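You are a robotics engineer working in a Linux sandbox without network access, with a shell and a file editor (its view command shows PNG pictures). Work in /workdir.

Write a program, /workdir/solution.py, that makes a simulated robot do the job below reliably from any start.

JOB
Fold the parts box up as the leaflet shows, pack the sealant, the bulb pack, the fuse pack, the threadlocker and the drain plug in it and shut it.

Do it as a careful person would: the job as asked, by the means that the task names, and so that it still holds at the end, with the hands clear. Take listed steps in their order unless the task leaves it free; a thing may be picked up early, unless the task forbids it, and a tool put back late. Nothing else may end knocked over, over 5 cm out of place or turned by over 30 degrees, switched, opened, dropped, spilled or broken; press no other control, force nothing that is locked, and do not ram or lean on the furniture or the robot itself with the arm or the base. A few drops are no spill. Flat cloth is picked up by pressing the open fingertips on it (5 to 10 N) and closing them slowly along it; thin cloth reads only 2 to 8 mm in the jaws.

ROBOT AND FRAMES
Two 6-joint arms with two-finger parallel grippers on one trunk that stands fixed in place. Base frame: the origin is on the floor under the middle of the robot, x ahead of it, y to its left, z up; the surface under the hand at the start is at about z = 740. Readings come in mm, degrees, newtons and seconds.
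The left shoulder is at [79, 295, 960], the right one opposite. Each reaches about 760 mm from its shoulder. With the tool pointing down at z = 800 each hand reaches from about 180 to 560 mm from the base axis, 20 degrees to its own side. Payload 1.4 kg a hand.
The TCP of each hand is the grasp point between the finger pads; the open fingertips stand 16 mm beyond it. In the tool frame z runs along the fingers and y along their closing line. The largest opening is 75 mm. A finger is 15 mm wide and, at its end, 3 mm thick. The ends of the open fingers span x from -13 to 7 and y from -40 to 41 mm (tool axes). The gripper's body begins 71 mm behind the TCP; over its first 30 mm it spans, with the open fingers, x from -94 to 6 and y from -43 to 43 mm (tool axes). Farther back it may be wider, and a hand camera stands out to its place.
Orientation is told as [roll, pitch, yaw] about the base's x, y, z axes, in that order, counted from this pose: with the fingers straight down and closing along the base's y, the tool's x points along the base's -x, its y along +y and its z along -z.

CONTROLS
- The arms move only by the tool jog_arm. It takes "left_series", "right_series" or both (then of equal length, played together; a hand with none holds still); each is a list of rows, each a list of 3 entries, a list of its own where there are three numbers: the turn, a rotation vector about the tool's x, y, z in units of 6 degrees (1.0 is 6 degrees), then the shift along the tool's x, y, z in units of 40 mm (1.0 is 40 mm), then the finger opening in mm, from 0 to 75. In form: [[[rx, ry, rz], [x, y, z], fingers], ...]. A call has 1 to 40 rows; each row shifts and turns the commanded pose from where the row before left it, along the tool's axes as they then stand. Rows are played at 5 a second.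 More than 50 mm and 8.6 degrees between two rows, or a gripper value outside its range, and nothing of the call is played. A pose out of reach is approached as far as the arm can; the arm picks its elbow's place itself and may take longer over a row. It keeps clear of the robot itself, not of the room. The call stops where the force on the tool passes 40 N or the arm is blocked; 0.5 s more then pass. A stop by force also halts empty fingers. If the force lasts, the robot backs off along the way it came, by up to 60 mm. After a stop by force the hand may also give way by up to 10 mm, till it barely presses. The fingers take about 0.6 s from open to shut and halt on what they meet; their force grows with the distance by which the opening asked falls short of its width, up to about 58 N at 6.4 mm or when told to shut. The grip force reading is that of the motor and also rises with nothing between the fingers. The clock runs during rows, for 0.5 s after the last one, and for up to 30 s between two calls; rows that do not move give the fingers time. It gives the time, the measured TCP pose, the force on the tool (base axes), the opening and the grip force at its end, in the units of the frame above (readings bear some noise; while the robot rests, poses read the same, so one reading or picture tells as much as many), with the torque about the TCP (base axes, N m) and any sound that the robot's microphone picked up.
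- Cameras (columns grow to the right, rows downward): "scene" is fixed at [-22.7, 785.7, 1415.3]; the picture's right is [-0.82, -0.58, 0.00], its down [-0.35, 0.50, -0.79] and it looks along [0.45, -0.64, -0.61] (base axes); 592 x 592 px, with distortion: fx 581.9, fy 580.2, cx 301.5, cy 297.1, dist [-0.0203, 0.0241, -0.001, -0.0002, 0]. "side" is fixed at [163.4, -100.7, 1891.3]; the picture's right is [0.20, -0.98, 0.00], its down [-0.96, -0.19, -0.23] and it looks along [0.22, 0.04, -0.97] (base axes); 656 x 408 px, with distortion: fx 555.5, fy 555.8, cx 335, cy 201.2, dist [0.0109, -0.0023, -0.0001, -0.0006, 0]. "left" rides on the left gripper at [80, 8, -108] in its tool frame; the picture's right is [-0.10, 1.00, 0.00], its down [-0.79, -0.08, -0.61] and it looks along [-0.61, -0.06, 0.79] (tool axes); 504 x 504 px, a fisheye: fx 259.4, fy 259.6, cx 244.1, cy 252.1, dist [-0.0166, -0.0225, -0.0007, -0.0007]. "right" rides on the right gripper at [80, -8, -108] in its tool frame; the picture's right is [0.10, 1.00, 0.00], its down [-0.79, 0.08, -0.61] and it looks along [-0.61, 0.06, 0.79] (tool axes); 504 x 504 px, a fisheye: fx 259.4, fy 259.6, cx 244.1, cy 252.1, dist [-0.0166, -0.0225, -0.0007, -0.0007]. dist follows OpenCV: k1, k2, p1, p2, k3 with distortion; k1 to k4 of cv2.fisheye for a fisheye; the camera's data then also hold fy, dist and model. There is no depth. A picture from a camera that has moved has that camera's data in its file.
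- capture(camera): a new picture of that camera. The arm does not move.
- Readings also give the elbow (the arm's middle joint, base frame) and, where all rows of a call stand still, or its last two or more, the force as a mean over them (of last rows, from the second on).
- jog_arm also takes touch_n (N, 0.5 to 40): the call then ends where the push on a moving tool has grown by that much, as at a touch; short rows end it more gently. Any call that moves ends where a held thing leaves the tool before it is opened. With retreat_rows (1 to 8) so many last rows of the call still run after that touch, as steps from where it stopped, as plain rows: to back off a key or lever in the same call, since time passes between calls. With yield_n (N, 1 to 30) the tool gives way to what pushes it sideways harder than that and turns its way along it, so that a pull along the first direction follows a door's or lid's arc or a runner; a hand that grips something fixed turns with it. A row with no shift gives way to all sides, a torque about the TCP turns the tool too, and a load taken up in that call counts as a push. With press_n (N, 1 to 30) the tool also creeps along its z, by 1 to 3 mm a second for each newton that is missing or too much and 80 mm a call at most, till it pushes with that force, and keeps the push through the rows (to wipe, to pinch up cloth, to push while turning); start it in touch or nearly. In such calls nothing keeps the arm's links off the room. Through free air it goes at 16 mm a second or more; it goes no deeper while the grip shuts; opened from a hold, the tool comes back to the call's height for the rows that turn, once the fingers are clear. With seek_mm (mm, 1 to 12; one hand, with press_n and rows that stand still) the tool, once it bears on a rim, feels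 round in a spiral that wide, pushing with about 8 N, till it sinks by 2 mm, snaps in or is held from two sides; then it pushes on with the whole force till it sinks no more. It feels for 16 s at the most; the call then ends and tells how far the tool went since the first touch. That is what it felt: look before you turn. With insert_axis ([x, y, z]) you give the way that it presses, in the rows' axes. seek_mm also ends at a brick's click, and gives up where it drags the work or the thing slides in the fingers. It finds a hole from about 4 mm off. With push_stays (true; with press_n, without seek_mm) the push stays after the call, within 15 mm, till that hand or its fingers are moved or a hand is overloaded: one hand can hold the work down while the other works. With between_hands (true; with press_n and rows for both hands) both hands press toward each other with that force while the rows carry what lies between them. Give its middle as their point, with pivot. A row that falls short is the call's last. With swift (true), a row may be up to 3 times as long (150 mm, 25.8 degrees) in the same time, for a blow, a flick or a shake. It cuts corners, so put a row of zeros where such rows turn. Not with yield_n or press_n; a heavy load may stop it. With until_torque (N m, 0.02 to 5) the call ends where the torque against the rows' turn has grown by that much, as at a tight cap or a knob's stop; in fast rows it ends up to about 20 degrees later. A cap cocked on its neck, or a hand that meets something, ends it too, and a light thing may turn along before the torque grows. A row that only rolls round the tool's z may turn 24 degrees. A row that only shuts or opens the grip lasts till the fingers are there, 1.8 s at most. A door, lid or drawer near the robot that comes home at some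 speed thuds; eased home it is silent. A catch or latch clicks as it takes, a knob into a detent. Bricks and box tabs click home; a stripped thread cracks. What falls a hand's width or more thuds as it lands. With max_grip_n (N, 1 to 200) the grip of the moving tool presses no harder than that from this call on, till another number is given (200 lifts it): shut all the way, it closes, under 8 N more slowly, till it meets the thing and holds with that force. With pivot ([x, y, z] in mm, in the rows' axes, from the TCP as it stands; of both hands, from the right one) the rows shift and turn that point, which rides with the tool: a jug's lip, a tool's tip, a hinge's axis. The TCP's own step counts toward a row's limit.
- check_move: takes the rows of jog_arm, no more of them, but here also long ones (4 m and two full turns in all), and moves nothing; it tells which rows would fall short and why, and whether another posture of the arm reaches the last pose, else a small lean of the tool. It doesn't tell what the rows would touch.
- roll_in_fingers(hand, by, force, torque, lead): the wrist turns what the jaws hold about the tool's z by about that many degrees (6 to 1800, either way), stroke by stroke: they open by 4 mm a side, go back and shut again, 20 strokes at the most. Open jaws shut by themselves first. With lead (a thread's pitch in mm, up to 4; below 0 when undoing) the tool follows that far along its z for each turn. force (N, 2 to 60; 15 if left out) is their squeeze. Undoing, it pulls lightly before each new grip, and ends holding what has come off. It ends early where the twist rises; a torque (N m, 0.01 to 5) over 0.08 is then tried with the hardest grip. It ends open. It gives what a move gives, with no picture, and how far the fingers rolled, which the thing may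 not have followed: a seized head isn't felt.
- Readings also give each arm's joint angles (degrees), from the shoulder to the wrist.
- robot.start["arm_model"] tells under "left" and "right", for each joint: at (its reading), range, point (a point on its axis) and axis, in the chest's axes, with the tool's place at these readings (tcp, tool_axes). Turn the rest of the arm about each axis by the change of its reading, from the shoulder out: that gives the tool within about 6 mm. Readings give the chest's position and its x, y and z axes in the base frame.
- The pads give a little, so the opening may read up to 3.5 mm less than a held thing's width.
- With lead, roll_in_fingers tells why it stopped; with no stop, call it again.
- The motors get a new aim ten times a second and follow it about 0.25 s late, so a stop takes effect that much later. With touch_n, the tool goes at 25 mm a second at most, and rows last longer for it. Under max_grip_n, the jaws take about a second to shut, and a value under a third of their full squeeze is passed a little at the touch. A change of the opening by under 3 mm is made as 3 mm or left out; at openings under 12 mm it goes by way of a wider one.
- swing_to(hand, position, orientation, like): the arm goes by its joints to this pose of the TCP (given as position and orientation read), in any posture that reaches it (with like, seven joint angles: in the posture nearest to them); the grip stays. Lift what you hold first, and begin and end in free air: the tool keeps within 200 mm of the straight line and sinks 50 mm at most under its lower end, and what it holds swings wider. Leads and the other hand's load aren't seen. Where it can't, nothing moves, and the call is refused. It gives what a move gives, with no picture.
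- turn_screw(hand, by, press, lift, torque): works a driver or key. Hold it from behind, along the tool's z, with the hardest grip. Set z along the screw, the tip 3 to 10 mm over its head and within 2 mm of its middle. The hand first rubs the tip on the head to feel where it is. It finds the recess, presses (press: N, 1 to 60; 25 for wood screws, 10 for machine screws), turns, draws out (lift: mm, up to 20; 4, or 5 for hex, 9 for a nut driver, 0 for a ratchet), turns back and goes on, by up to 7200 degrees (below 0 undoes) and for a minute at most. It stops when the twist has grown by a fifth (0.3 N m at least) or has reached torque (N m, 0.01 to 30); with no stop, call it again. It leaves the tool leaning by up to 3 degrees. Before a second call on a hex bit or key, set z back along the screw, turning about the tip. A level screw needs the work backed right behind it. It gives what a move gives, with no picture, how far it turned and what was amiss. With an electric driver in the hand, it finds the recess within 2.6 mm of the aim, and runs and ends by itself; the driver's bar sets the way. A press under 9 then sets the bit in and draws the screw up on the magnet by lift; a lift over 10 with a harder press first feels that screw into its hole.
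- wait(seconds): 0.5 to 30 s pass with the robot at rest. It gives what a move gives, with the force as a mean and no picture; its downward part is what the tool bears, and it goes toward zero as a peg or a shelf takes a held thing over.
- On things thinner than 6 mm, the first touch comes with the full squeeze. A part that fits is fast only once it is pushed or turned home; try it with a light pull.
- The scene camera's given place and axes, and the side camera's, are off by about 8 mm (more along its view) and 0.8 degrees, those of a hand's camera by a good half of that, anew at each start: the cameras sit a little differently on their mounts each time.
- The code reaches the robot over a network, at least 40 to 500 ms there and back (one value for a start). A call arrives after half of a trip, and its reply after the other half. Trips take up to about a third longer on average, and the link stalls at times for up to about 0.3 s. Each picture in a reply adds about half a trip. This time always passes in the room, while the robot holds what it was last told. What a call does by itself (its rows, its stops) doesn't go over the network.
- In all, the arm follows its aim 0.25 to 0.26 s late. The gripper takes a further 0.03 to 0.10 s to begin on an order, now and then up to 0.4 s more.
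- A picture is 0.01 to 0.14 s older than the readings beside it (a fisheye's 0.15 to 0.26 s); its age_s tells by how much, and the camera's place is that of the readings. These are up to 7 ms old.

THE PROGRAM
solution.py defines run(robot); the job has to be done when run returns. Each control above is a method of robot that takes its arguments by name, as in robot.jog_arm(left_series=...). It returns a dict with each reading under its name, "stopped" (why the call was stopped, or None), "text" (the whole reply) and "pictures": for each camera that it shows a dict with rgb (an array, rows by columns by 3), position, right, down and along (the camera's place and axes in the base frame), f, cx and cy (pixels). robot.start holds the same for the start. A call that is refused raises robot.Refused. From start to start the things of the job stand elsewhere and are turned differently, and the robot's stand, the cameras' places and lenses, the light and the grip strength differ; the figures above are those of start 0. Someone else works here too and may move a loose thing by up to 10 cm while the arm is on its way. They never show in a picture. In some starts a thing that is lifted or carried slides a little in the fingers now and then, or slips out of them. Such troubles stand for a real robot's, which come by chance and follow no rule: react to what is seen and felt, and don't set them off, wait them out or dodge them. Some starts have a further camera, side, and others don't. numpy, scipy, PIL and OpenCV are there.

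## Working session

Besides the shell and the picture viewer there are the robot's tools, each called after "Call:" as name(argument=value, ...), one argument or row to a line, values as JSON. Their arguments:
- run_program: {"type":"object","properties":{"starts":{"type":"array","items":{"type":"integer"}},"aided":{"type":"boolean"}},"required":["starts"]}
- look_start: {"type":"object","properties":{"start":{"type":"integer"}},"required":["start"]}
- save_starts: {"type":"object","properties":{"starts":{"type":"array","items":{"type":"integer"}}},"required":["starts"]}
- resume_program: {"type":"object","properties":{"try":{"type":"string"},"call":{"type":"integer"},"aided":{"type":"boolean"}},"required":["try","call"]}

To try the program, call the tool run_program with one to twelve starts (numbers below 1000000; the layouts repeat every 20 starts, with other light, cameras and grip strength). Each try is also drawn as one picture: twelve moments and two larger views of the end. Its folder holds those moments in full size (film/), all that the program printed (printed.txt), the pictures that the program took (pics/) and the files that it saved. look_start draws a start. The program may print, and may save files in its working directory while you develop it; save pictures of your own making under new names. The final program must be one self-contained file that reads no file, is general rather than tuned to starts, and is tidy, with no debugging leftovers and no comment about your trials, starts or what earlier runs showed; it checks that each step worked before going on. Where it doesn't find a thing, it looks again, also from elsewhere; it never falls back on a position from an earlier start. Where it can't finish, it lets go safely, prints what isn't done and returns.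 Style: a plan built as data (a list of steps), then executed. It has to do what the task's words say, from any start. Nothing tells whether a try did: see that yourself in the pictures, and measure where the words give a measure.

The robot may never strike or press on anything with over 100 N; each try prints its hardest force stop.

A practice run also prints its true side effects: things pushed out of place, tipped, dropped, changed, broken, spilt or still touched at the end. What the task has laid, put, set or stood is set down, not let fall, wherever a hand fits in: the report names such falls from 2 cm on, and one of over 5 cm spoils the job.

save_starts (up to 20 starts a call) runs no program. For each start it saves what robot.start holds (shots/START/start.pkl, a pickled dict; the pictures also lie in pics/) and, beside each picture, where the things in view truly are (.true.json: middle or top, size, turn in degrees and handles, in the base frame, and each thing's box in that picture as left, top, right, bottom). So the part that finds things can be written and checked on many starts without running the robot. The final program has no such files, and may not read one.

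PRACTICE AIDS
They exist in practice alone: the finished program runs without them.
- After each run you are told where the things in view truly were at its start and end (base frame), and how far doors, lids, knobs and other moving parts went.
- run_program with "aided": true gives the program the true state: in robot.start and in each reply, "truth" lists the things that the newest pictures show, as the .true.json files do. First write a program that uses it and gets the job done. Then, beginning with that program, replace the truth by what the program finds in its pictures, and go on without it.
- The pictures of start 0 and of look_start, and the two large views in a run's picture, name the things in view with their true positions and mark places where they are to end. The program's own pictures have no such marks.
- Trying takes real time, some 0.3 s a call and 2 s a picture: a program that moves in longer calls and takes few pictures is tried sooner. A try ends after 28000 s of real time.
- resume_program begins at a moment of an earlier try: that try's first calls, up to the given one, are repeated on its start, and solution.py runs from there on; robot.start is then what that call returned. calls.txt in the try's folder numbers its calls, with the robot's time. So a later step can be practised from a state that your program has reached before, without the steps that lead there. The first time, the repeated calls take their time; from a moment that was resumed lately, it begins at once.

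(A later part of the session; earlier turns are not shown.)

View /workdir/v/m.png

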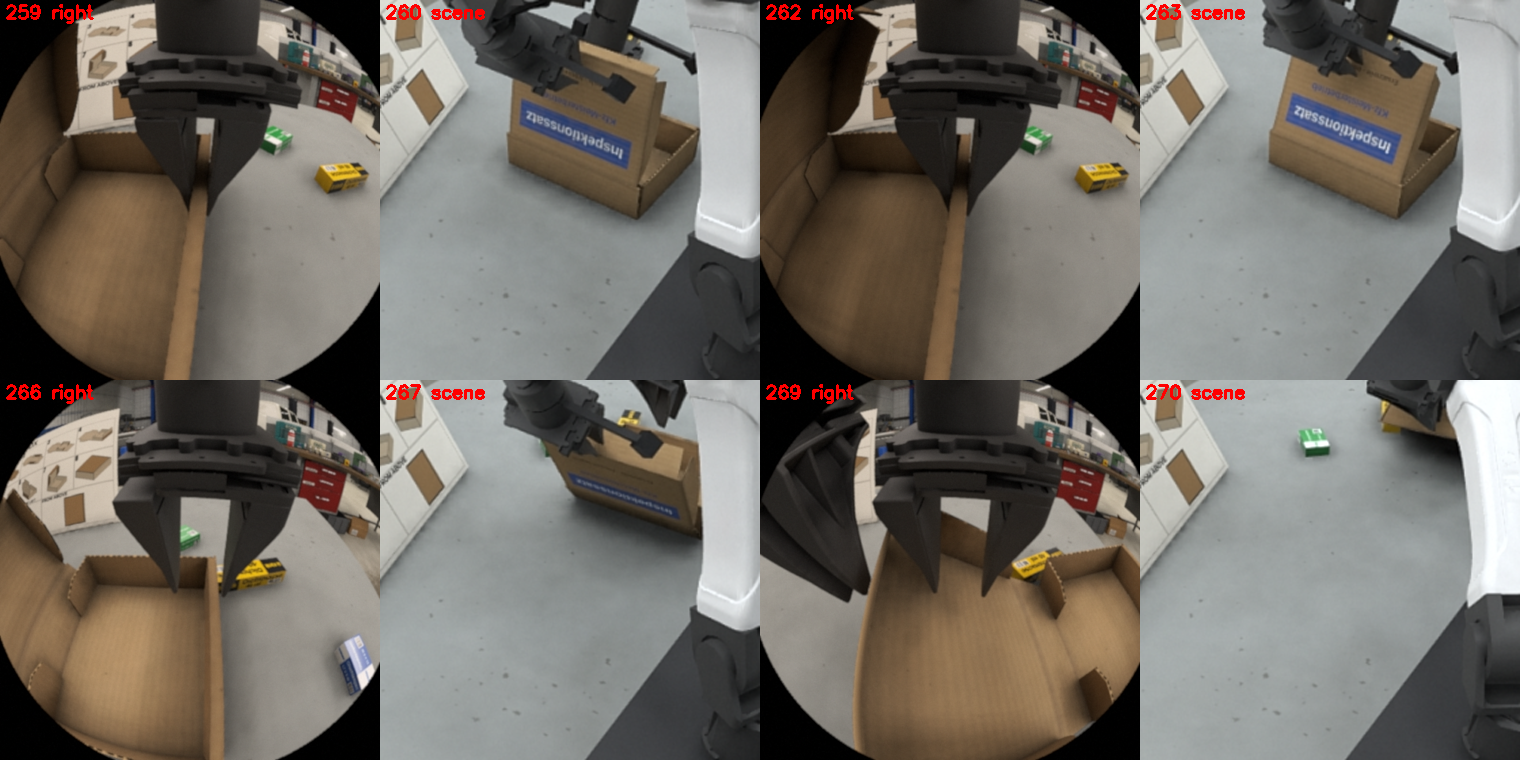

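```bash
cd /workdir; python3 - <<'E'
p='/workdir/src/p6_fold.py';s=open(p).read()
old=s[s.index("    def gripping_front"):s.index("    def lift_lid")]
new='''    def on_front(self, y, z, force=0):
        return self.way(hand_pose((0, y, z), 90, 52, at=vec(7, 0, 16)), 50, (0, 0, -force), vec(7, 0, 16))

    def hold_front(self):
        """Presses on the front wall's top, with the hand leaning out of the lid's way."""
        self.bench.travel(self.front, self.on_front(-77, 90))
        self.bench.move(self.front, self.on_front(-77, 62), step=12)
        self.bench.move(self.front, self.on_front(-77, 55), self.on_front(-77, 55, 18), step=4)

    def free_front(self):
        self.bench.move(self.front, self.on_front(-77, 56), self.on_front(-85, 62), self.on_front(-135, 66), step=10)

'''
s=s.replace(old,new)
open(p,'w').write(s)
E
cat > solution.py <<'E'
import sys; sys.path.insert(0,'/workdir/dev')
from proto import *
def run(robot,pose=None):
    tap,b,f=resume(robot,'053',241);R,L=f.front,f.back
    f.box.angles.update({'flap':104})
    def see(*c):
        p=f.box.pose;f.see(*c,keep=False);print('    ',f.tip(L),L.force)
        if norm(f.box.pose-p)>25: raise Trouble('moved')
    try:
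        f.raise_hand(R,100);f.hold_front()
        f.lift_lid();f.box.angles['back wall']=15
        b.travel(L,f.pushing_lid(14,0,205,0));b.move(L,f.pushing_lid(5,0,185,0),f.pushing_lid(5,0,132,0),step=12)
        b.move(L,*(f.pushing_lid(a,0,132,4,1.5) for a in np.linspace(10,90,12)),step=14);see('f')
        f.box.angles.update({'back wall':90,'lid':60})
        b.move(L,*(f.pushing_lid(91,a,132,3,1.5) for a in np.linspace(0,58,9)[1:]),step=14);see('f','scene')
        f.free_front();see('f','scene')
        for a0,a1 in((58,70),(70,80),(80,90)):
            f.box.angles['lid']=a1
            b.move(L,*(f.pushing_lid(91,a,132,2,2.5) for a in np.linspace(a0,a1,3)[1:]),step=8,still=1);see('f','scene')
        b.move(L,f.pushing_lid(91,90,132,2,15),still=5);see('f','scene')
        b.move(L,f.pushing_lid(91,90,132,2),f.pushing_lid(91,90,132,30),step=8);see('f','scene')
        b.move(L,f.pushing_lid(91,90,132,150),step=20);see('f','scene','side')
    except Trouble as e: print('TROUBLE',e)
    finally: tap.save()
E
cd dev; python3 dry.py | grep -v '^    '
```

```text
-- 
time 67.1
```

Call:
resume_program(
  try="053_start0",
  call=241,
  aided=true,
)

```text
start 0: the program ran to its end; ended at 636 s after 17 calls; force stops 0; side effects: kit box is still touched; kit box inner is still touched; kit box lid is still touched; picture: runs/055_start0/film.png
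truly, at the start (base frame, mm): parts box middle [379.0, 64.0, 741.0], turned 3.0 degrees; sealant middle [486.0, -311.0, 751.0], turned 105.0 degrees; parts box inside top [379.0, 66.0, 743.0], turned 3.0 degrees; bulb pack middle [421.0, -202.0, 751.0], turned 12.0 degrees; fuse pack middle [570.0, -217.0, 749.0], turned -45.0 degrees; threadlocker middle [595.0, 478.0, 750.0], turned -70.0 degrees; drain plug middle [497.0, 384.0, 751.0], turned 11.0 degrees; parts box back wall middle [373.0, 172.0, 741.0], turned to -0.0 degrees (shut 90.0, open 0.0); parts box lid middle [367.0, 275.0, 741.0], turned to 0.0 degrees (shut 90.0, open 0.0); parts box left lid wing middle [250.0, 272.0, 741.0], turned to 0.0 degrees (shut 90.0, open 0.0); parts box left back ear middle [245.0, 164.0, 741.0], turned to 0.0 degrees (shut 90.0, open 0.0); parts box lid flap middle [362.0, 373.0, 741.0], turned to 0.0 degrees (shut 90.0, open 0.0); parts box right lid wing middle [484.0, 285.0, 741.0], turned to 0.0 degrees (shut 90.0, open 0.0); parts box right back ear middle [501.0, 179.0, 741.0], turned to 0.0 degrees (shut 90.0, open 0.0); parts box left side middle [251.0, 57.0, 741.0], turned to 0.0 degrees (shut 90.0, open 0.0); parts box right side middle [507.0, 71.0, 741.0], turned to 0.0 degrees (shut 90.0, open 0.0)
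truly, at the end (base frame, mm): parts box middle [359.0, -87.0, 797.0], turned -6.0 degrees; sealant middle [486.0, -311.0, 751.0], turned 105.0 degrees; parts box inside top [359.0, -87.0, 799.0], turned -6.0 degrees; bulb pack middle [340.0, -451.0, 751.0], turned 12.0 degrees; fuse pack middle [570.0, -217.0, 749.0], turned -45.0 degrees; threadlocker middle [595.0, 478.0, 750.0], turned -70.0 degrees; drain plug middle [497.0, 384.0, 751.0], turned 11.0 degrees; parts box lid middle [373.0, 53.0, 954.0], turned to 4.1 degrees (shut 90.0, open 0.0); parts box inner wall middle [351.0, -159.0, 765.0], turned to 84.7 degrees (shut 90.0, open 0.0); parts box front wall middle [351.0, -165.0, 760.0], turned to 89.5 degrees (shut 90.0, open 0.0); parts box wall top middle [349.0, -180.0, 781.0], turned to 94.6 degrees (shut 90.0, open 0.0); parts box lid flap middle [376.0, 88.0, 1033.0], turned to 67.9 degrees (shut 90.0, open 0.0); parts box left lid wing middle [277.0, 48.0, 969.0], turned to 97.9 degrees (shut 90.0, open 0.0); parts box back wall middle [366.0, -11.0, 873.0], turned to 5.1 degrees (shut 90.0, open 0.0); parts box right lid wing middle [463.0, 30.0, 968.0], turned to 103.4 degrees (shut 90.0, open 0.0); parts box left side middle [256.0, -95.0, 816.0], turned to 90.0 degrees (shut 90.0, open 0.0)
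truly, parts that move: parts box back wall turns from 90 (shut) to 0 (open) degrees: -0 at the start, -2.2 to 5.1 on the way, 5.1 at the end; parts box lid turns from 90 (shut) to 0 (open) degrees: 0 at the start, -3.5 to 8.5 on the way, 4.1 at the end; parts box left lid wing turns from 90 (shut) to 0 (open) degrees: 0 at the start, 0 to 98 on the way, 97.9 at the end; parts box left back ear turns from 90 (shut) to 0 (open) degrees: 0 at the start, 0 to 87 on the way, 86.9 at the end; parts box lid flap turns from 90 (shut) to 0 (open) degrees: 0 at the start, 0 to 126.9 on the way, 67.9 at the end; parts box right lid wing turns from 90 (shut) to 0 (open) degrees: 0 at the start, 0 to 103.5 on the way, 103.4 at the end; parts box right back ear turns from 90 (shut) to 0 (open) degrees: 0 at the start, 0 to 85.5 on the way, 85.5 at the end; parts box left side turns from 90 (shut) to 0 (open) degrees: 0 at the start, 0 to 90 on the way, 90 at the end
  pk [ -3.4 205.9 201.1] [-1.4  8.8  2.9] 2.4 #250 {'WT': 95, 'flap': 109, 'IW': 85, 'FW': 90, 'lid': 8, 'NWi': 98, 'FWi': 104, 'NS': 90, 'FS': 91} [372. -31.] -1
#258 {'lid': 4, 'flap': 68, 'BW': 5} [359. -87.] -6
     [ -1.1 141.3 187.6] [-3.2  1.8 -0.7]
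TROUBLE moved
```

```bash
cd /workdir; python3 - <<'E'
p='/workdir/src/p6_fold.py';s=open(p).read()
new='''    def gripping_front(self, z, opening, force=0):
        return self.way(hand_pose((30, -78, z), 0, 10), opening, (0, 0, -force))

    def grip_front(self):
        """Grips the front wall, so that the box can neither slide nor tip."""
        self.bench.travel(self.front, self.gripping_front(90, 32))
        self.bench.move(self.front, self.gripping_front(28, 32), step=12)
        self.bench.move(self.front, self.gripping_front(28, 0), still=4, max_grip_n=35)
        self.bench.move(self.front, self.gripping_front(28, 0, 10))

    def ungrip_front(self):
        self.bench.move(self.front, self.gripping_front(28, 0), self.gripping_front(28, 32), max_grip_n=200)
        self.bench.move(self.front, self.gripping_front(90, 32), step=15)

    def on_front('''
s=s.replace("    def on_front(",new)
open(p,'w').write(s)
E
cat > solution.py <<'E'
import sys; sys.path.insert(0,'/workdir/dev')
from proto import *
def run(robot,pose=None):
    tap,b,f=resume(robot,'054',261);R,L=f.front,f.back
    def see(*c):
        p=f.box.pose;f.see(*c,keep=False);print('    ',f.tip(L),L.force)
        if norm(f.box.pose-p)>25: raise Trouble('moved')
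    try:
        b.move(L,f.pushing_lid(91,30,132,3,1.5),still=25);see('f')
        b.move(L,f.pushing_lid(90,10,132,5),*(f.pushing_lid(a,10,132,15) for a in(80,65,50,38)),step=15);see('f','side')
        f.box.angles.update({'back wall':48,'lid':10})
        f.ungrip_front();see('f');f.hold_front()
        b.move(L,*(f.pushing_lid(a,10,132,4,1) for a in np.linspace(45,90,6)),step=14);see('f')
        f.box.angles.update({'back wall':90,'lid':60})
        b.move(L,*(f.pushing_lid(91,a,132,3,1.5) for a in np.linspace(10,58,8)[1:]),step=14);see('f','scene')
        f.free_front();see('f','scene')
        for a0,a1 in((58,70),(70,80),(80,90)):
            f.box.angles['lid']=a1
            b.move(L,*(f.pushing_lid(91,a,132,2,2.5) for a in np.linspace(a0,a1,3)[1:]),step=8,still=1);see('f','scene')
        b.move(L,f.pushing_lid(91,90,132,2,15),still=5);see('f','scene')
        b.move(L,f.pushing_lid(91,90,132,2),f.pushing_lid(91,90,132,30),step=8);see('f','scene')
        b.move(L,f.pushing_lid(91,90,132,150),step=20);see('f','scene','side')
    except Trouble as e: print('TROUBLE',e)
    finally: tap.save()
E
cd dev; python3 dry.py | grep -v '^    '
```

```text
-- 
time 49.8
```

Call:
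resume_program(
  try="054_start0",
  call=261,
  aided=true,
)

```text
start 0: the program ran to its end; ended at 696 s after 38 calls; force stops 0; side effects: none; picture: runs/056_start0/film.png
truly, at the start (base frame, mm): parts box middle [379.0, 64.0, 741.0], turned 3.0 degrees; sealant middle [486.0, -311.0, 751.0], turned 105.0 degrees; parts box inside top [379.0, 66.0, 743.0], turned 3.0 degrees; bulb pack middle [421.0, -202.0, 751.0], turned 12.0 degrees; fuse pack middle [570.0, -217.0, 749.0], turned -45.0 degrees; threadlocker middle [595.0, 478.0, 750.0], turned -70.0 degrees; drain plug middle [497.0, 384.0, 751.0], turned 11.0 degrees; parts box back wall middle [373.0, 172.0, 741.0], turned to -0.0 degrees (shut 90.0, open 0.0); parts box lid middle [367.0, 275.0, 741.0], turned to 0.0 degrees (shut 90.0, open 0.0); parts box left lid wing middle [250.0, 272.0, 741.0], turned to 0.0 degrees (shut 90.0, open 0.0); parts box left back ear middle [245.0, 164.0, 741.0], turned to 0.0 degrees (shut 90.0, open 0.0); parts box lid flap middle [362.0, 373.0, 741.0], turned to 0.0 degrees (shut 90.0, open 0.0); parts box right lid wing middle [484.0, 285.0, 741.0], turned to 0.0 degrees (shut 90.0, open 0.0); parts box right back ear middle [501.0, 179.0, 741.0], turned to 0.0 degrees (shut 90.0, open 0.0); parts box left side middle [251.0, 57.0, 741.0], turned to 0.0 degrees (shut 90.0, open 0.0); parts box right side middle [507.0, 71.0, 741.0], turned to 0.0 degrees (shut 90.0, open 0.0)
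truly, at the end (base frame, mm): parts box middle [375.0, -37.0, 741.0], turned -1.0 degrees; sealant middle [486.0, -311.0, 751.0], turned 105.0 degrees; parts box inside top [375.0, -35.0, 743.0], turned -1.0 degrees; bulb pack middle [340.0, -451.0, 751.0], turned 12.0 degrees; fuse pack middle [570.0, -217.0, 749.0], turned -45.0 degrees; threadlocker middle [595.0, 478.0, 750.0], turned -70.0 degrees; drain plug middle [497.0, 384.0, 751.0], turned 11.0 degrees; parts box wall top middle [373.0, -115.0, 795.0], turned to 89.0 degrees (shut 90.0, open 0.0); parts box front wall middle [372.0, -119.0, 768.0], turned to 89.5 degrees (shut 90.0, open 0.0); parts box inner wall middle [373.0, -111.0, 769.0], turned to 90.3 degrees (shut 90.0, open 0.0); parts box lid flap middle [376.0, 21.0, 920.0], turned to 103.1 degrees (shut 90.0, open 0.0); parts box left front ear middle [300.0, -113.0, 768.0], turned to 89.6 degrees (shut 90.0, open 0.0); parts box lid middle [377.0, 60.0, 856.0], turned to 54.5 degrees (shut 90.0, open 0.0); parts box left lid wing middle [282.0, 42.0, 855.0], turned to 97.9 degrees (shut 90.0, open 0.0); parts box right lid wing middle [469.0, 37.0, 855.0], turned to 103.3 degrees (shut 90.0, open 0.0); parts box right side middle [476.0, -39.0, 768.0], turned to 90.6 degrees (shut 90.0, open 0.0)
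truly, parts that move: parts box back wall turns from 90 (shut) to 0 (open) degrees: -0 at the start, -0 to 90.5 on the way, 90.5 at the end; parts box lid turns from 90 (shut) to 0 (open) degrees: 0 at the start, -0.3 to 92.6 on the way, 54.5 at the end; parts box left lid wing turns from 90 (shut) to 0 (open) degrees: 0 at the start, 0 to 98 on the way, 97.9 at the end; parts box left back ear turns from 90 (shut) to 0 (open) degrees: 0 at the start, 0 to 0 on the way, 0 at the end; parts box lid flap turns from 90 (shut) to 0 (open) degrees: 0 at the start, 0 to 121.1 on the way, 103.1 at the end; parts box right lid wing turns from 90 (shut) to 0 (open) degrees: 0 at the start, 0 to 103.5 on the way, 103.3 at the end; parts box right back ear turns from 90 (shut) to 0 (open) degrees: 0 at the start, 0 to 87.4 on the way, 87.4 at the end; parts box left side turns from 90 (shut) to 0 (open) degrees: 0 at the start, 0 to 90 on the way, 90 at the end
#263 {'WT': 90, 'IW': 90, 'FW': 90, 'flap': 104, 'lid': 32, 'NFE': 90, 'FS': 91, 'NWi': 98, 'FWi': 103} [373. -30.] -2
     [  0.   18.4 159. ] [-2.6  3.6 -0.8]
#266 {'lid': 14}
     [ -1.9 225.3 116.5] [-3.5 -2.2  0.4]
#269 {}
     [ -1.9 225.3 116.5] [-3.3 -2.7  1. ]
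#274 {'lid': 21, 'NS': 90}
     [  0.9  63.  177.7] [-4.4  2.3 -0.5]
#277 {'lid': 61}
     [ -1.5 -28.2 115.2] [-5.7  5.3  1.5]
#280 {'BW': 90}
     [ -1.5 -28.1 115.4] [-3.7  4.2  0.9]
#283 {'lid': 76}
     [ -2.  -40.   86.5] [-2.2  3.6  1.3]
#286 {'lid': 88}
     [ -2.6 -43.4  62.6] [-2.8  4.2  1.1]
#289 {'lid': 93}
     [ -2.9 -43.8  52.9] [ 1.5  0.5 10.3]
#292 {}
     [ -4.  -41.6  49.5] [ 0.2  0.3 21.2]
#295 {'lid': 86} [375. -33.] -2
     [ -3.2 -46.4  72.5] [ 0.6 -0.5 -2.2]
#299 {'lid': 54} [375. -37.] -1
     [ -1.6 -50.2 191.4] [-5.4  4.8 -2.9]
```

```bash
cd /workdir; ls; ls src dev; wc -l src/*.py; cat src/p6_fold.py
```

```text
dev
pics
runs
shots
solution.py
src
start0
v
dev:
__pycache__
an1.py
an2.py
an3.py
an4.py
an5.py
an6.py
an7.py
an8.py
bot.py
col.py
dry.py
f1.py
feas.py
fit1.pkl
full1.py
kin.py
lay.py
lib.py
mk.py
proto.py
show.py
tr.py

src:
p1_geometry.py
p2_box.py
p4_motion.py
p5_bench.py
p6_fold.py
  210 src/p1_geometry.py
   99 src/p2_box.py
  142 src/p4_motion.py
   57 src/p5_bench.py
  278 src/p6_fold.py
  786 total
# ---------------------------------------------------------------- folding

class Folder:
    """The hand movements that fold the box. Poses are told in the box's frame."""

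    def __init__(self, bench):
        self.bench, self.box = bench, bench.box
        names = ("left", "right") if self.box.mirrored else ("right", "left")
        self.front, self.back = (bench.arms[name] for name in names)

    def way(self, pose, opening=None, force=(0, 0, 0), at=fingertip()):
        flip = vec(1, -1, 1) if self.box.mirrored else 1
        return Way(self.box.tool_pose(pose), opening, self.box.pose[:3, :3] @ np.asarray(force, float), at * flip)

    def yaw_of(self, arm):
        """The yaw at which the fingers close across the box, with the camera on the arm's own side."""
        return 90 if arm is self.front else -90

    def raise_hand(self, arm, height):
        """Takes off any force, then lifts the fingertips straight up to that height."""
        rise = TABLE + height - apply(arm.aim, fingertip())[2]
        self.bench.move(arm, Way(arm.aim), Way(shifted(arm.aim, Z * max(0, rise))), step=20)

    def hold(self, arm, x, y, pitch=40, above=75):
        """Presses the card on the table with the fingertips."""
        def at_height(z, force=0):
            return self.way(hand_pose((x, y, z), self.yaw_of(arm), pitch, at=vec(7, 0, 16)), 24, (0, 0, -force), vec(7, 0, 16))

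        self.bench.travel(arm, at_height(above))
        self.bench.move(arm, at_height(12), step=20)
        self.bench.move(arm, at_height(2), at_height(2, 22), step=4)

    def break_crease(self, arm, name, along, yaw, pitch=0, angle=45, reach=None, press=21, grip=12.5, tilt=3.5):
        """Lifts a flat panel: one fingertip presses behind the crease, the other takes its edge, and the hand rolls."""
        panel = PANELS[name]
        out, axis = panel.outward, fold_axis(name)
        span = (reach or panel.length) + 8
        inner = -np.sign(rz(yaw)[:, 1] @ out)
        point = panel.hinge + abs(axis) * along - 8 * out + Z * (CARD / 2 - 1)

        push = -Z - 0.25 * out

        def rolled(by, opening, height=0, force=0, command=None):
            at = fingertip(inner, opening) + vec(6 * (pitch > 0), 0, 0)
            pose = about(point, axis, by - tilt) @ hand_pose(point, yaw, pitch, at=at)
            return self.way(shifted(pose, Z * height), opening if command is None else command, force * push, at)

        wide, tight = min(75, span + 7), span - 3
        self.bench.travel(arm, rolled(0, wide, 35))
        self.bench.move(arm, rolled(0, wide, 9), step=20)
        self.bench.move(arm, rolled(0, wide), rolled(0, wide, force=press), step=4)
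        self.bench.move(arm, rolled(0, tight, force=press, command=0), still=4, max_grip_n=grip)
        self.bench.move(arm, *(rolled(by, tight, force=press, command=0) for by in np.arange(6, angle + 1, 6)), step=12, rotation=6.5)
        self.bench.move(arm, rolled(angle, tight, force=press, command=wide), rolled(angle, wide), rolled(angle - 10, wide, 50), step=15)

    def fold_over(self, arm, name, along, yaw, pitch, peak, press, dwell, roll=0, opening=56):
        """Takes a raised panel by its edge, folds it over as far as `peak` and keeps it pressed there."""
        panel, start = PANELS[name], self.box.angles[name]
        out, axis, length = panel.outward, fold_axis(name), panel.length
        hinge = panel.hinge + abs(axis) * along
        at = fingertip(np.sign(rz(yaw)[:, 1] @ out), opening) + 6 * X
        radius = 35

        def tip(u, z, push=0, toward=90):
            c, s = cos_sin(toward)
            return self.way(hand_pose(hinge + u * out + z * Z, yaw, pitch, roll, at), opening, push * (c * Z - s * out), at)

        def behind(angle, push=0, gap=1.4):
            c, s = cos_sin(angle)
            return tip(radius * c + gap * s, radius * s - gap * c, push, min(160, 1.25 * angle - 22.5))

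        def resistance(angle):
            return 5 * min(1, (angle - start + 5) / 55)

        c, s = cos_sin(start)
        depth = min(length * s - 4, length - radius)
        self.bench.travel(arm, tip(length * c + 10, length * s + 35))
        self.bench.move(arm, tip(length * c + 10, length * s - depth), step=15)
        ways = []
        for angle in np.arange(start, 90, 8):
            c, s = cos_sin(angle)
            share = (angle - start) / (90 - start)
            ways.append(tip(length * c - 9 * max(0, 1 - angle / 70), length * s - depth - (length - radius - depth) * share, 0.8 * resistance(angle)))
        self.bench.move(arm, *ways, behind(90, resistance(90)), step=8)
        trim = 0
        for angle in (104, 120, 136):
            if angle <= peak:
                trim = self.bench.hands.track(arm, [behind(angle, resistance(angle))], trim=trim, within=4, step=5)
                self.peek(arm, name, angle)
        if peak > 136:
            self.bench.move(arm, *(behind(136 + (peak - 136) * share, 5 + (press - 5) * share)._replace(trim=trim * (1 - share))
                                   for share in (0.3, 0.6, 1)), step=4, still=2)
        self.bench.hands.robot.wait(seconds=dwell)
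        self.peek(arm, name)
        back = [behind(angle, gap=4) for angle in np.arange(peak - 10, 85, -12)]
        self.bench.move(arm, *back, tip(16, radius), tip(16, length + 25), step=14)

    def fold_ear(self, arm, side, end, peak, dwell=0, pitch=0):
        """Grips an ear of a standing side and turns it in about its crease, as far as `peak`."""
        s, e = {"far": 1, "near": -1}[side], {"back": 1, "front": -1}[end]
        wall = side + " side"
        hinge = vec(101.5 * s, 78.2 * e, 35)
        grip = hand_pose(hinge + Y * e * (39 + 5 * s), -90 * s * e, pitch)
        rest = first = self.box.angles[f"{side} {end} ear"]

        def turned(angle, opening, height=0, lean=88):
            pose = about(hinge, Z, s * e * angle) @ grip
            pose = about(apply(pose, fingertip()), Z, s * e * max(0, first - angle)) @ pose
            return self.way(shifted(about(PANELS[wall].hinge, fold_axis(wall), lean - 90) @ pose, Z * height), opening)

        while first < rest + 70 and min(joints_for(arm.side, turned(angle, 0).pose)[1] for angle in (rest, first)) < 3:
            first += 3
        self.peek(arm, first)
        wide, lean = min(75, 30 + first - rest), self.box.angles[wall]
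        self.bench.travel(arm, turned(rest, wide, 55, lean))
        self.bench.move(arm, turned(rest, wide, 0, lean), step=15)
        self.bench.move(arm, *(turned(rest + (first - rest) * share, wide * (1 - share) + 13 * share) for share in (0.25, 0.5, 0.75, 1)))
        self.bench.move(arm, turned(first, 0), still=4, max_grip_n=25)
        self.peek(arm)
        self.bench.move(arm, *(turned(angle, 0) for angle in np.linspace(first, peak, 20)[1:]), step=10, rotation=8, still=5 * dwell)
        self.peek(arm)
        self.bench.move(arm, *(turned(angle, 0) for angle in np.linspace(peak, 86, 9)[1:]), turned(86, 0, lean=95), step=10, rotation=8.2)
        self.peek(arm)
        self.bench.move(arm, turned(86, 26, lean=95), still=1, max_grip_n=200)
        self.bench.move(arm, turned(86, 26, 55, 95), step=20)

    def on_inner_wall(self, wall, curl, along):
        """A point on the inner wall's outer face, `along` from its crease."""
        top = np.interp(curl, (0, 40, 150, 180), (0, 10, 20, 65))
        angles = dict.fromkeys(HINGED, 0) | {"front wall": wall, "wall top": top, "inner wall": curl - top}
        return apply(panel_frames(angles)["inner wall"], (0, -141.3 - along, 0))

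    def raise_front(self, x=-5, pitch=30, last=130):
        """Scoops under the inner wall's edge, grips it, curls it over and raises the front wall with it."""
        arm = self.front

        def scoop(point, opening=32, force=(0, 0, 0)):
            at = fingertip(-1, opening) + 6 * X
            return self.way(about(point, X, 45) @ hand_pose(point + x * X, 0, pitch, 0, at), opening, force, at)

        def held(wall, curl, opening=0, drawn=0, force=(0, 0, 0)):
            point = self.on_inner_wall(wall, curl, 22 + drawn) + x * X
            pose = hand_pose(point, 0, pitch, 0, fingertip(-1, CARD) + 6 * X)
            return self.way(about(point, X, 90 - wall - curl) @ pose, opening, force)

        angles = self.box.angles
        edge = self.on_inner_wall(angles["front wall"], angles["wall top"] + angles["inner wall"], 50.9)
        self.bench.travel(arm, scoop(vec(0, -206, 40)))
        self.bench.move(arm, scoop(vec(0, -206, 14)), step=15)
        self.bench.move(arm, scoop(vec(0, -206, 6)), scoop(vec(0, edge[1] + 12, 6)),
                        scoop(self.on_inner_wall(8, 37, 22), force=(0, 2, 2)), held(8, 37, 13), step=5)
        self.bench.move(arm, held(8, 37), still=4, max_grip_n=40)
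        self.peek(arm)
        path = [held(8 + 82 * share, 37 + (last - 127) * share, force=(0, 2 + 2 * share, -2.5)) for share in np.linspace(0, 1, 16)[1:]]
        self.bench.move(arm, *path, step=10, rotation=7.5, still=1)
        self.peek(arm)
        self.bench.hands.track(arm, path[-1:], within=4, still=10)
        self.peek(arm)
        self.bench.move(arm, held(70, 34), held(52, 26), step=10, rotation=7.5)
        self.bench.move(arm, held(52, 26, 22), held(52, 26, 22, 55), step=15, max_grip_n=200)

    def roll_front(self, along=32):
        """One fingertip turns the inner wall down over the ears; then both fingers squeeze it home."""
        arm = self.front

        def prongs(point, roll, opening, force=(0, 0), command=None):
            at = fingertip(1, opening)
            return self.way(hand_pose(point, 0, 0, roll, at), opening if command is None else command, (0, *force), at)

        def pushing(facing):
            wall = np.interp(facing, (first, max(160, first + 50)), (rest, 91))
            roll, inward, down = (np.interp(facing, (140, 160, 180, 215, 245), values) for values in (
                (45, 42, 28, 5, 0), (3, 5, 5, 4, 2), (1, 2, 3, 4, 3)))
            point = self.on_inner_wall(wall, facing - wall, along + np.interp(facing, (200, 245), (0, 6)))
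            outside = -83.5 - 48 * cos_sin(wall)[0] - 20 * (facing < 135)
            return prongs(point, roll, (point[1] - outside) / cos_sin(roll)[0], (inward, -down))

        rest = self.box.angles["front wall"]
        first = rest + self.box.angles["wall top"] + self.box.angles["inner wall"]
        touch = self.on_inner_wall(rest, first - rest, along)
        self.bench.travel(arm, prongs(touch + vec(0, -45, 25), 45, 50))
        self.bench.move(arm, prongs(touch + vec(0, -14, 2), 45, 50), step=15)
        trim = 0
        for facing in np.arange(245, first + 5, -17)[::-1]:
            trim = self.bench.hands.track(arm, [pushing(facing)], trim=trim, step=6, times=2, within=4)
            self.peek(arm, round(facing), round(arm.miss(pushing(facing)), 1))
        self.bench.move(arm, prongs((0, -55, 20), 0, 36, (-1, -3)), prongs((0, -52, 12), -3, 38, (0, -3)),
                        prongs((0, -51, 5), -5, 40, (0, -5)), step=4, still=1)

    def hook_tabs(self):
        """Squeezes the inner wall upright at its foot, then rolls the hand, which shears the tabs down into their slots."""
        arm = self.front

        def squeezing(roll, opening, down, height=7, command=0):
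            at = fingertip(-1, opening)
            pose = about(vec(0, -83, 53), X, min(0, roll + 5)) @ hand_pose((0, -83, height), 0, 0, max(roll, -5), at)
            return self.way(pose, command, (0, 0, -down), at)

        self.peek(arm)
        self.bench.move(arm, squeezing(-5, 26, 3), still=4, max_grip_n=25)
        self.peek(arm)
        self.bench.move(arm, squeezing(-5, 16, 2), still=4, max_grip_n=200)
        self.peek(arm)
        self.bench.move(arm, squeezing(-3, 10, 4, 9), still=1, max_grip_n=12)
        for roll in (-10, -15, -20):
            self.bench.move(arm, squeezing(roll, 10 - 0.6 * (roll + 5), 7, 9), rotation=3, still=1)
            self.peek(arm, roll)
        self.bench.move(arm, squeezing(-20, 25, 0, 11, 34), squeezing(0, 15, 0, 14, 50), max_grip_n=200)
        self.peek(arm)
        self.raise_hand(arm, 85)

    def press_tabs(self, x=0, press=24):
        """Presses on the wall's top until the tabs click home."""
        arm = self.front

        def on_top(z, force=0):
            return self.way(hand_pose((x, -78, z), 90), 20, (0, 0, -force))

        self.bench.travel(arm, on_top(85))
        self.bench.move(arm, on_top(60), step=10)
        self.bench.move(arm, on_top(55), on_top(55, press), step=4, still=2)
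        self.bench.move(arm, on_top(55), on_top(80), step=12)

    def on_lid(self, name, along, depth, wall, lid, flap=0, x=0):
        """A point of the lid or the flap at these angles: `along` from its crease and `depth` from its outer face."""
        angles = dict.fromkeys(HINGED, 0) | {"back wall": wall, "lid": lid, "flap": flap}
        return apply(panel_frames(angles)[name], (x, PANELS[name].hinge[1] + along, depth))

    def gripping_front(self, z, opening, force=0):
        return self.way(hand_pose((30, -78, z), 0, 10), opening, (0, 0, -force))

    def grip_front(self):
        """Grips the front wall, so that the box can neither slide nor tip."""
        self.bench.travel(self.front, self.gripping_front(90, 32))
        self.bench.move(self.front, self.gripping_front(28, 32), step=12)
        self.bench.move(self.front, self.gripping_front(28, 0), still=4, max_grip_n=35)
        self.bench.move(self.front, self.gripping_front(28, 0, 10))

    def ungrip_front(self):
        self.bench.move(self.front, self.gripping_front(28, 0), self.gripping_front(28, 32), max_grip_n=200)
        self.bench.move(self.front, self.gripping_front(90, 32), step=15)

    def on_front(self, y, z, force=0):
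        return self.way(hand_pose((0, y, z), 90, 52, at=vec(7, 0, 16)), 50, (0, 0, -force), vec(7, 0, 16))

    def hold_front(self):
        """Presses on the front wall's top, with the hand leaning out of the lid's way."""
        self.bench.travel(self.front, self.on_front(-77, 90))
        self.bench.move(self.front, self.on_front(-77, 62), step=12)
        self.bench.move(self.front, self.on_front(-77, 55), self.on_front(-77, 55, 18), step=4)

    def free_front(self):
        self.bench.move(self.front, self.on_front(-77, 56), self.on_front(-85, 62), self.on_front(-135, 66), step=10)

    def lift_lid(self, wall=55, pitch=35):
        """Grips the flap and lifts the lid and the back wall with it."""
        arm, rest = self.back, self.box.angles["flap"]

        def held(angle, flap, opening=0, drawn=0):
            point = self.on_lid("flap", 24 + drawn, CARD / 2, angle, 0, flap)
            return self.way(about(point, X, angle + flap - 90) @ hand_pose(point, 0, pitch), opening)

        self.bench.travel(arm, held(0, rest, 30, 50))
        self.bench.move(arm, held(0, rest, 30), step=12)
        self.bench.move(arm, held(0, rest), still=4, max_grip_n=25)
        self.bench.move(arm, *(held(angle, min(rest, 138 - angle)) for angle in np.linspace(0, wall, 12)[1:]), step=14, still=10)
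        self.peek(arm)
        self.bench.move(arm, *(held(angle, 138 - angle) for angle in np.linspace(wall, 18, 5)[1:]), step=20)
        self.bench.move(arm, held(18, rest, 36), held(18, rest, 36, 55), step=15, max_grip_n=200)

    def pushing_lid(self, wall, lid, along=132, gap=0, force=0, pitch=10):
        point = self.on_lid("lid", along, -gap, wall, lid)
        roll = np.interp(wall + lid, (90, 170), (-52, -22))
        c, s = cos_sin(wall + lid)
        return self.way(about(point, X, roll) @ hand_pose(point, 0, pitch), 14, force * vec(0, -s, c))

    def peek(self, arm, *names):
        pass
```

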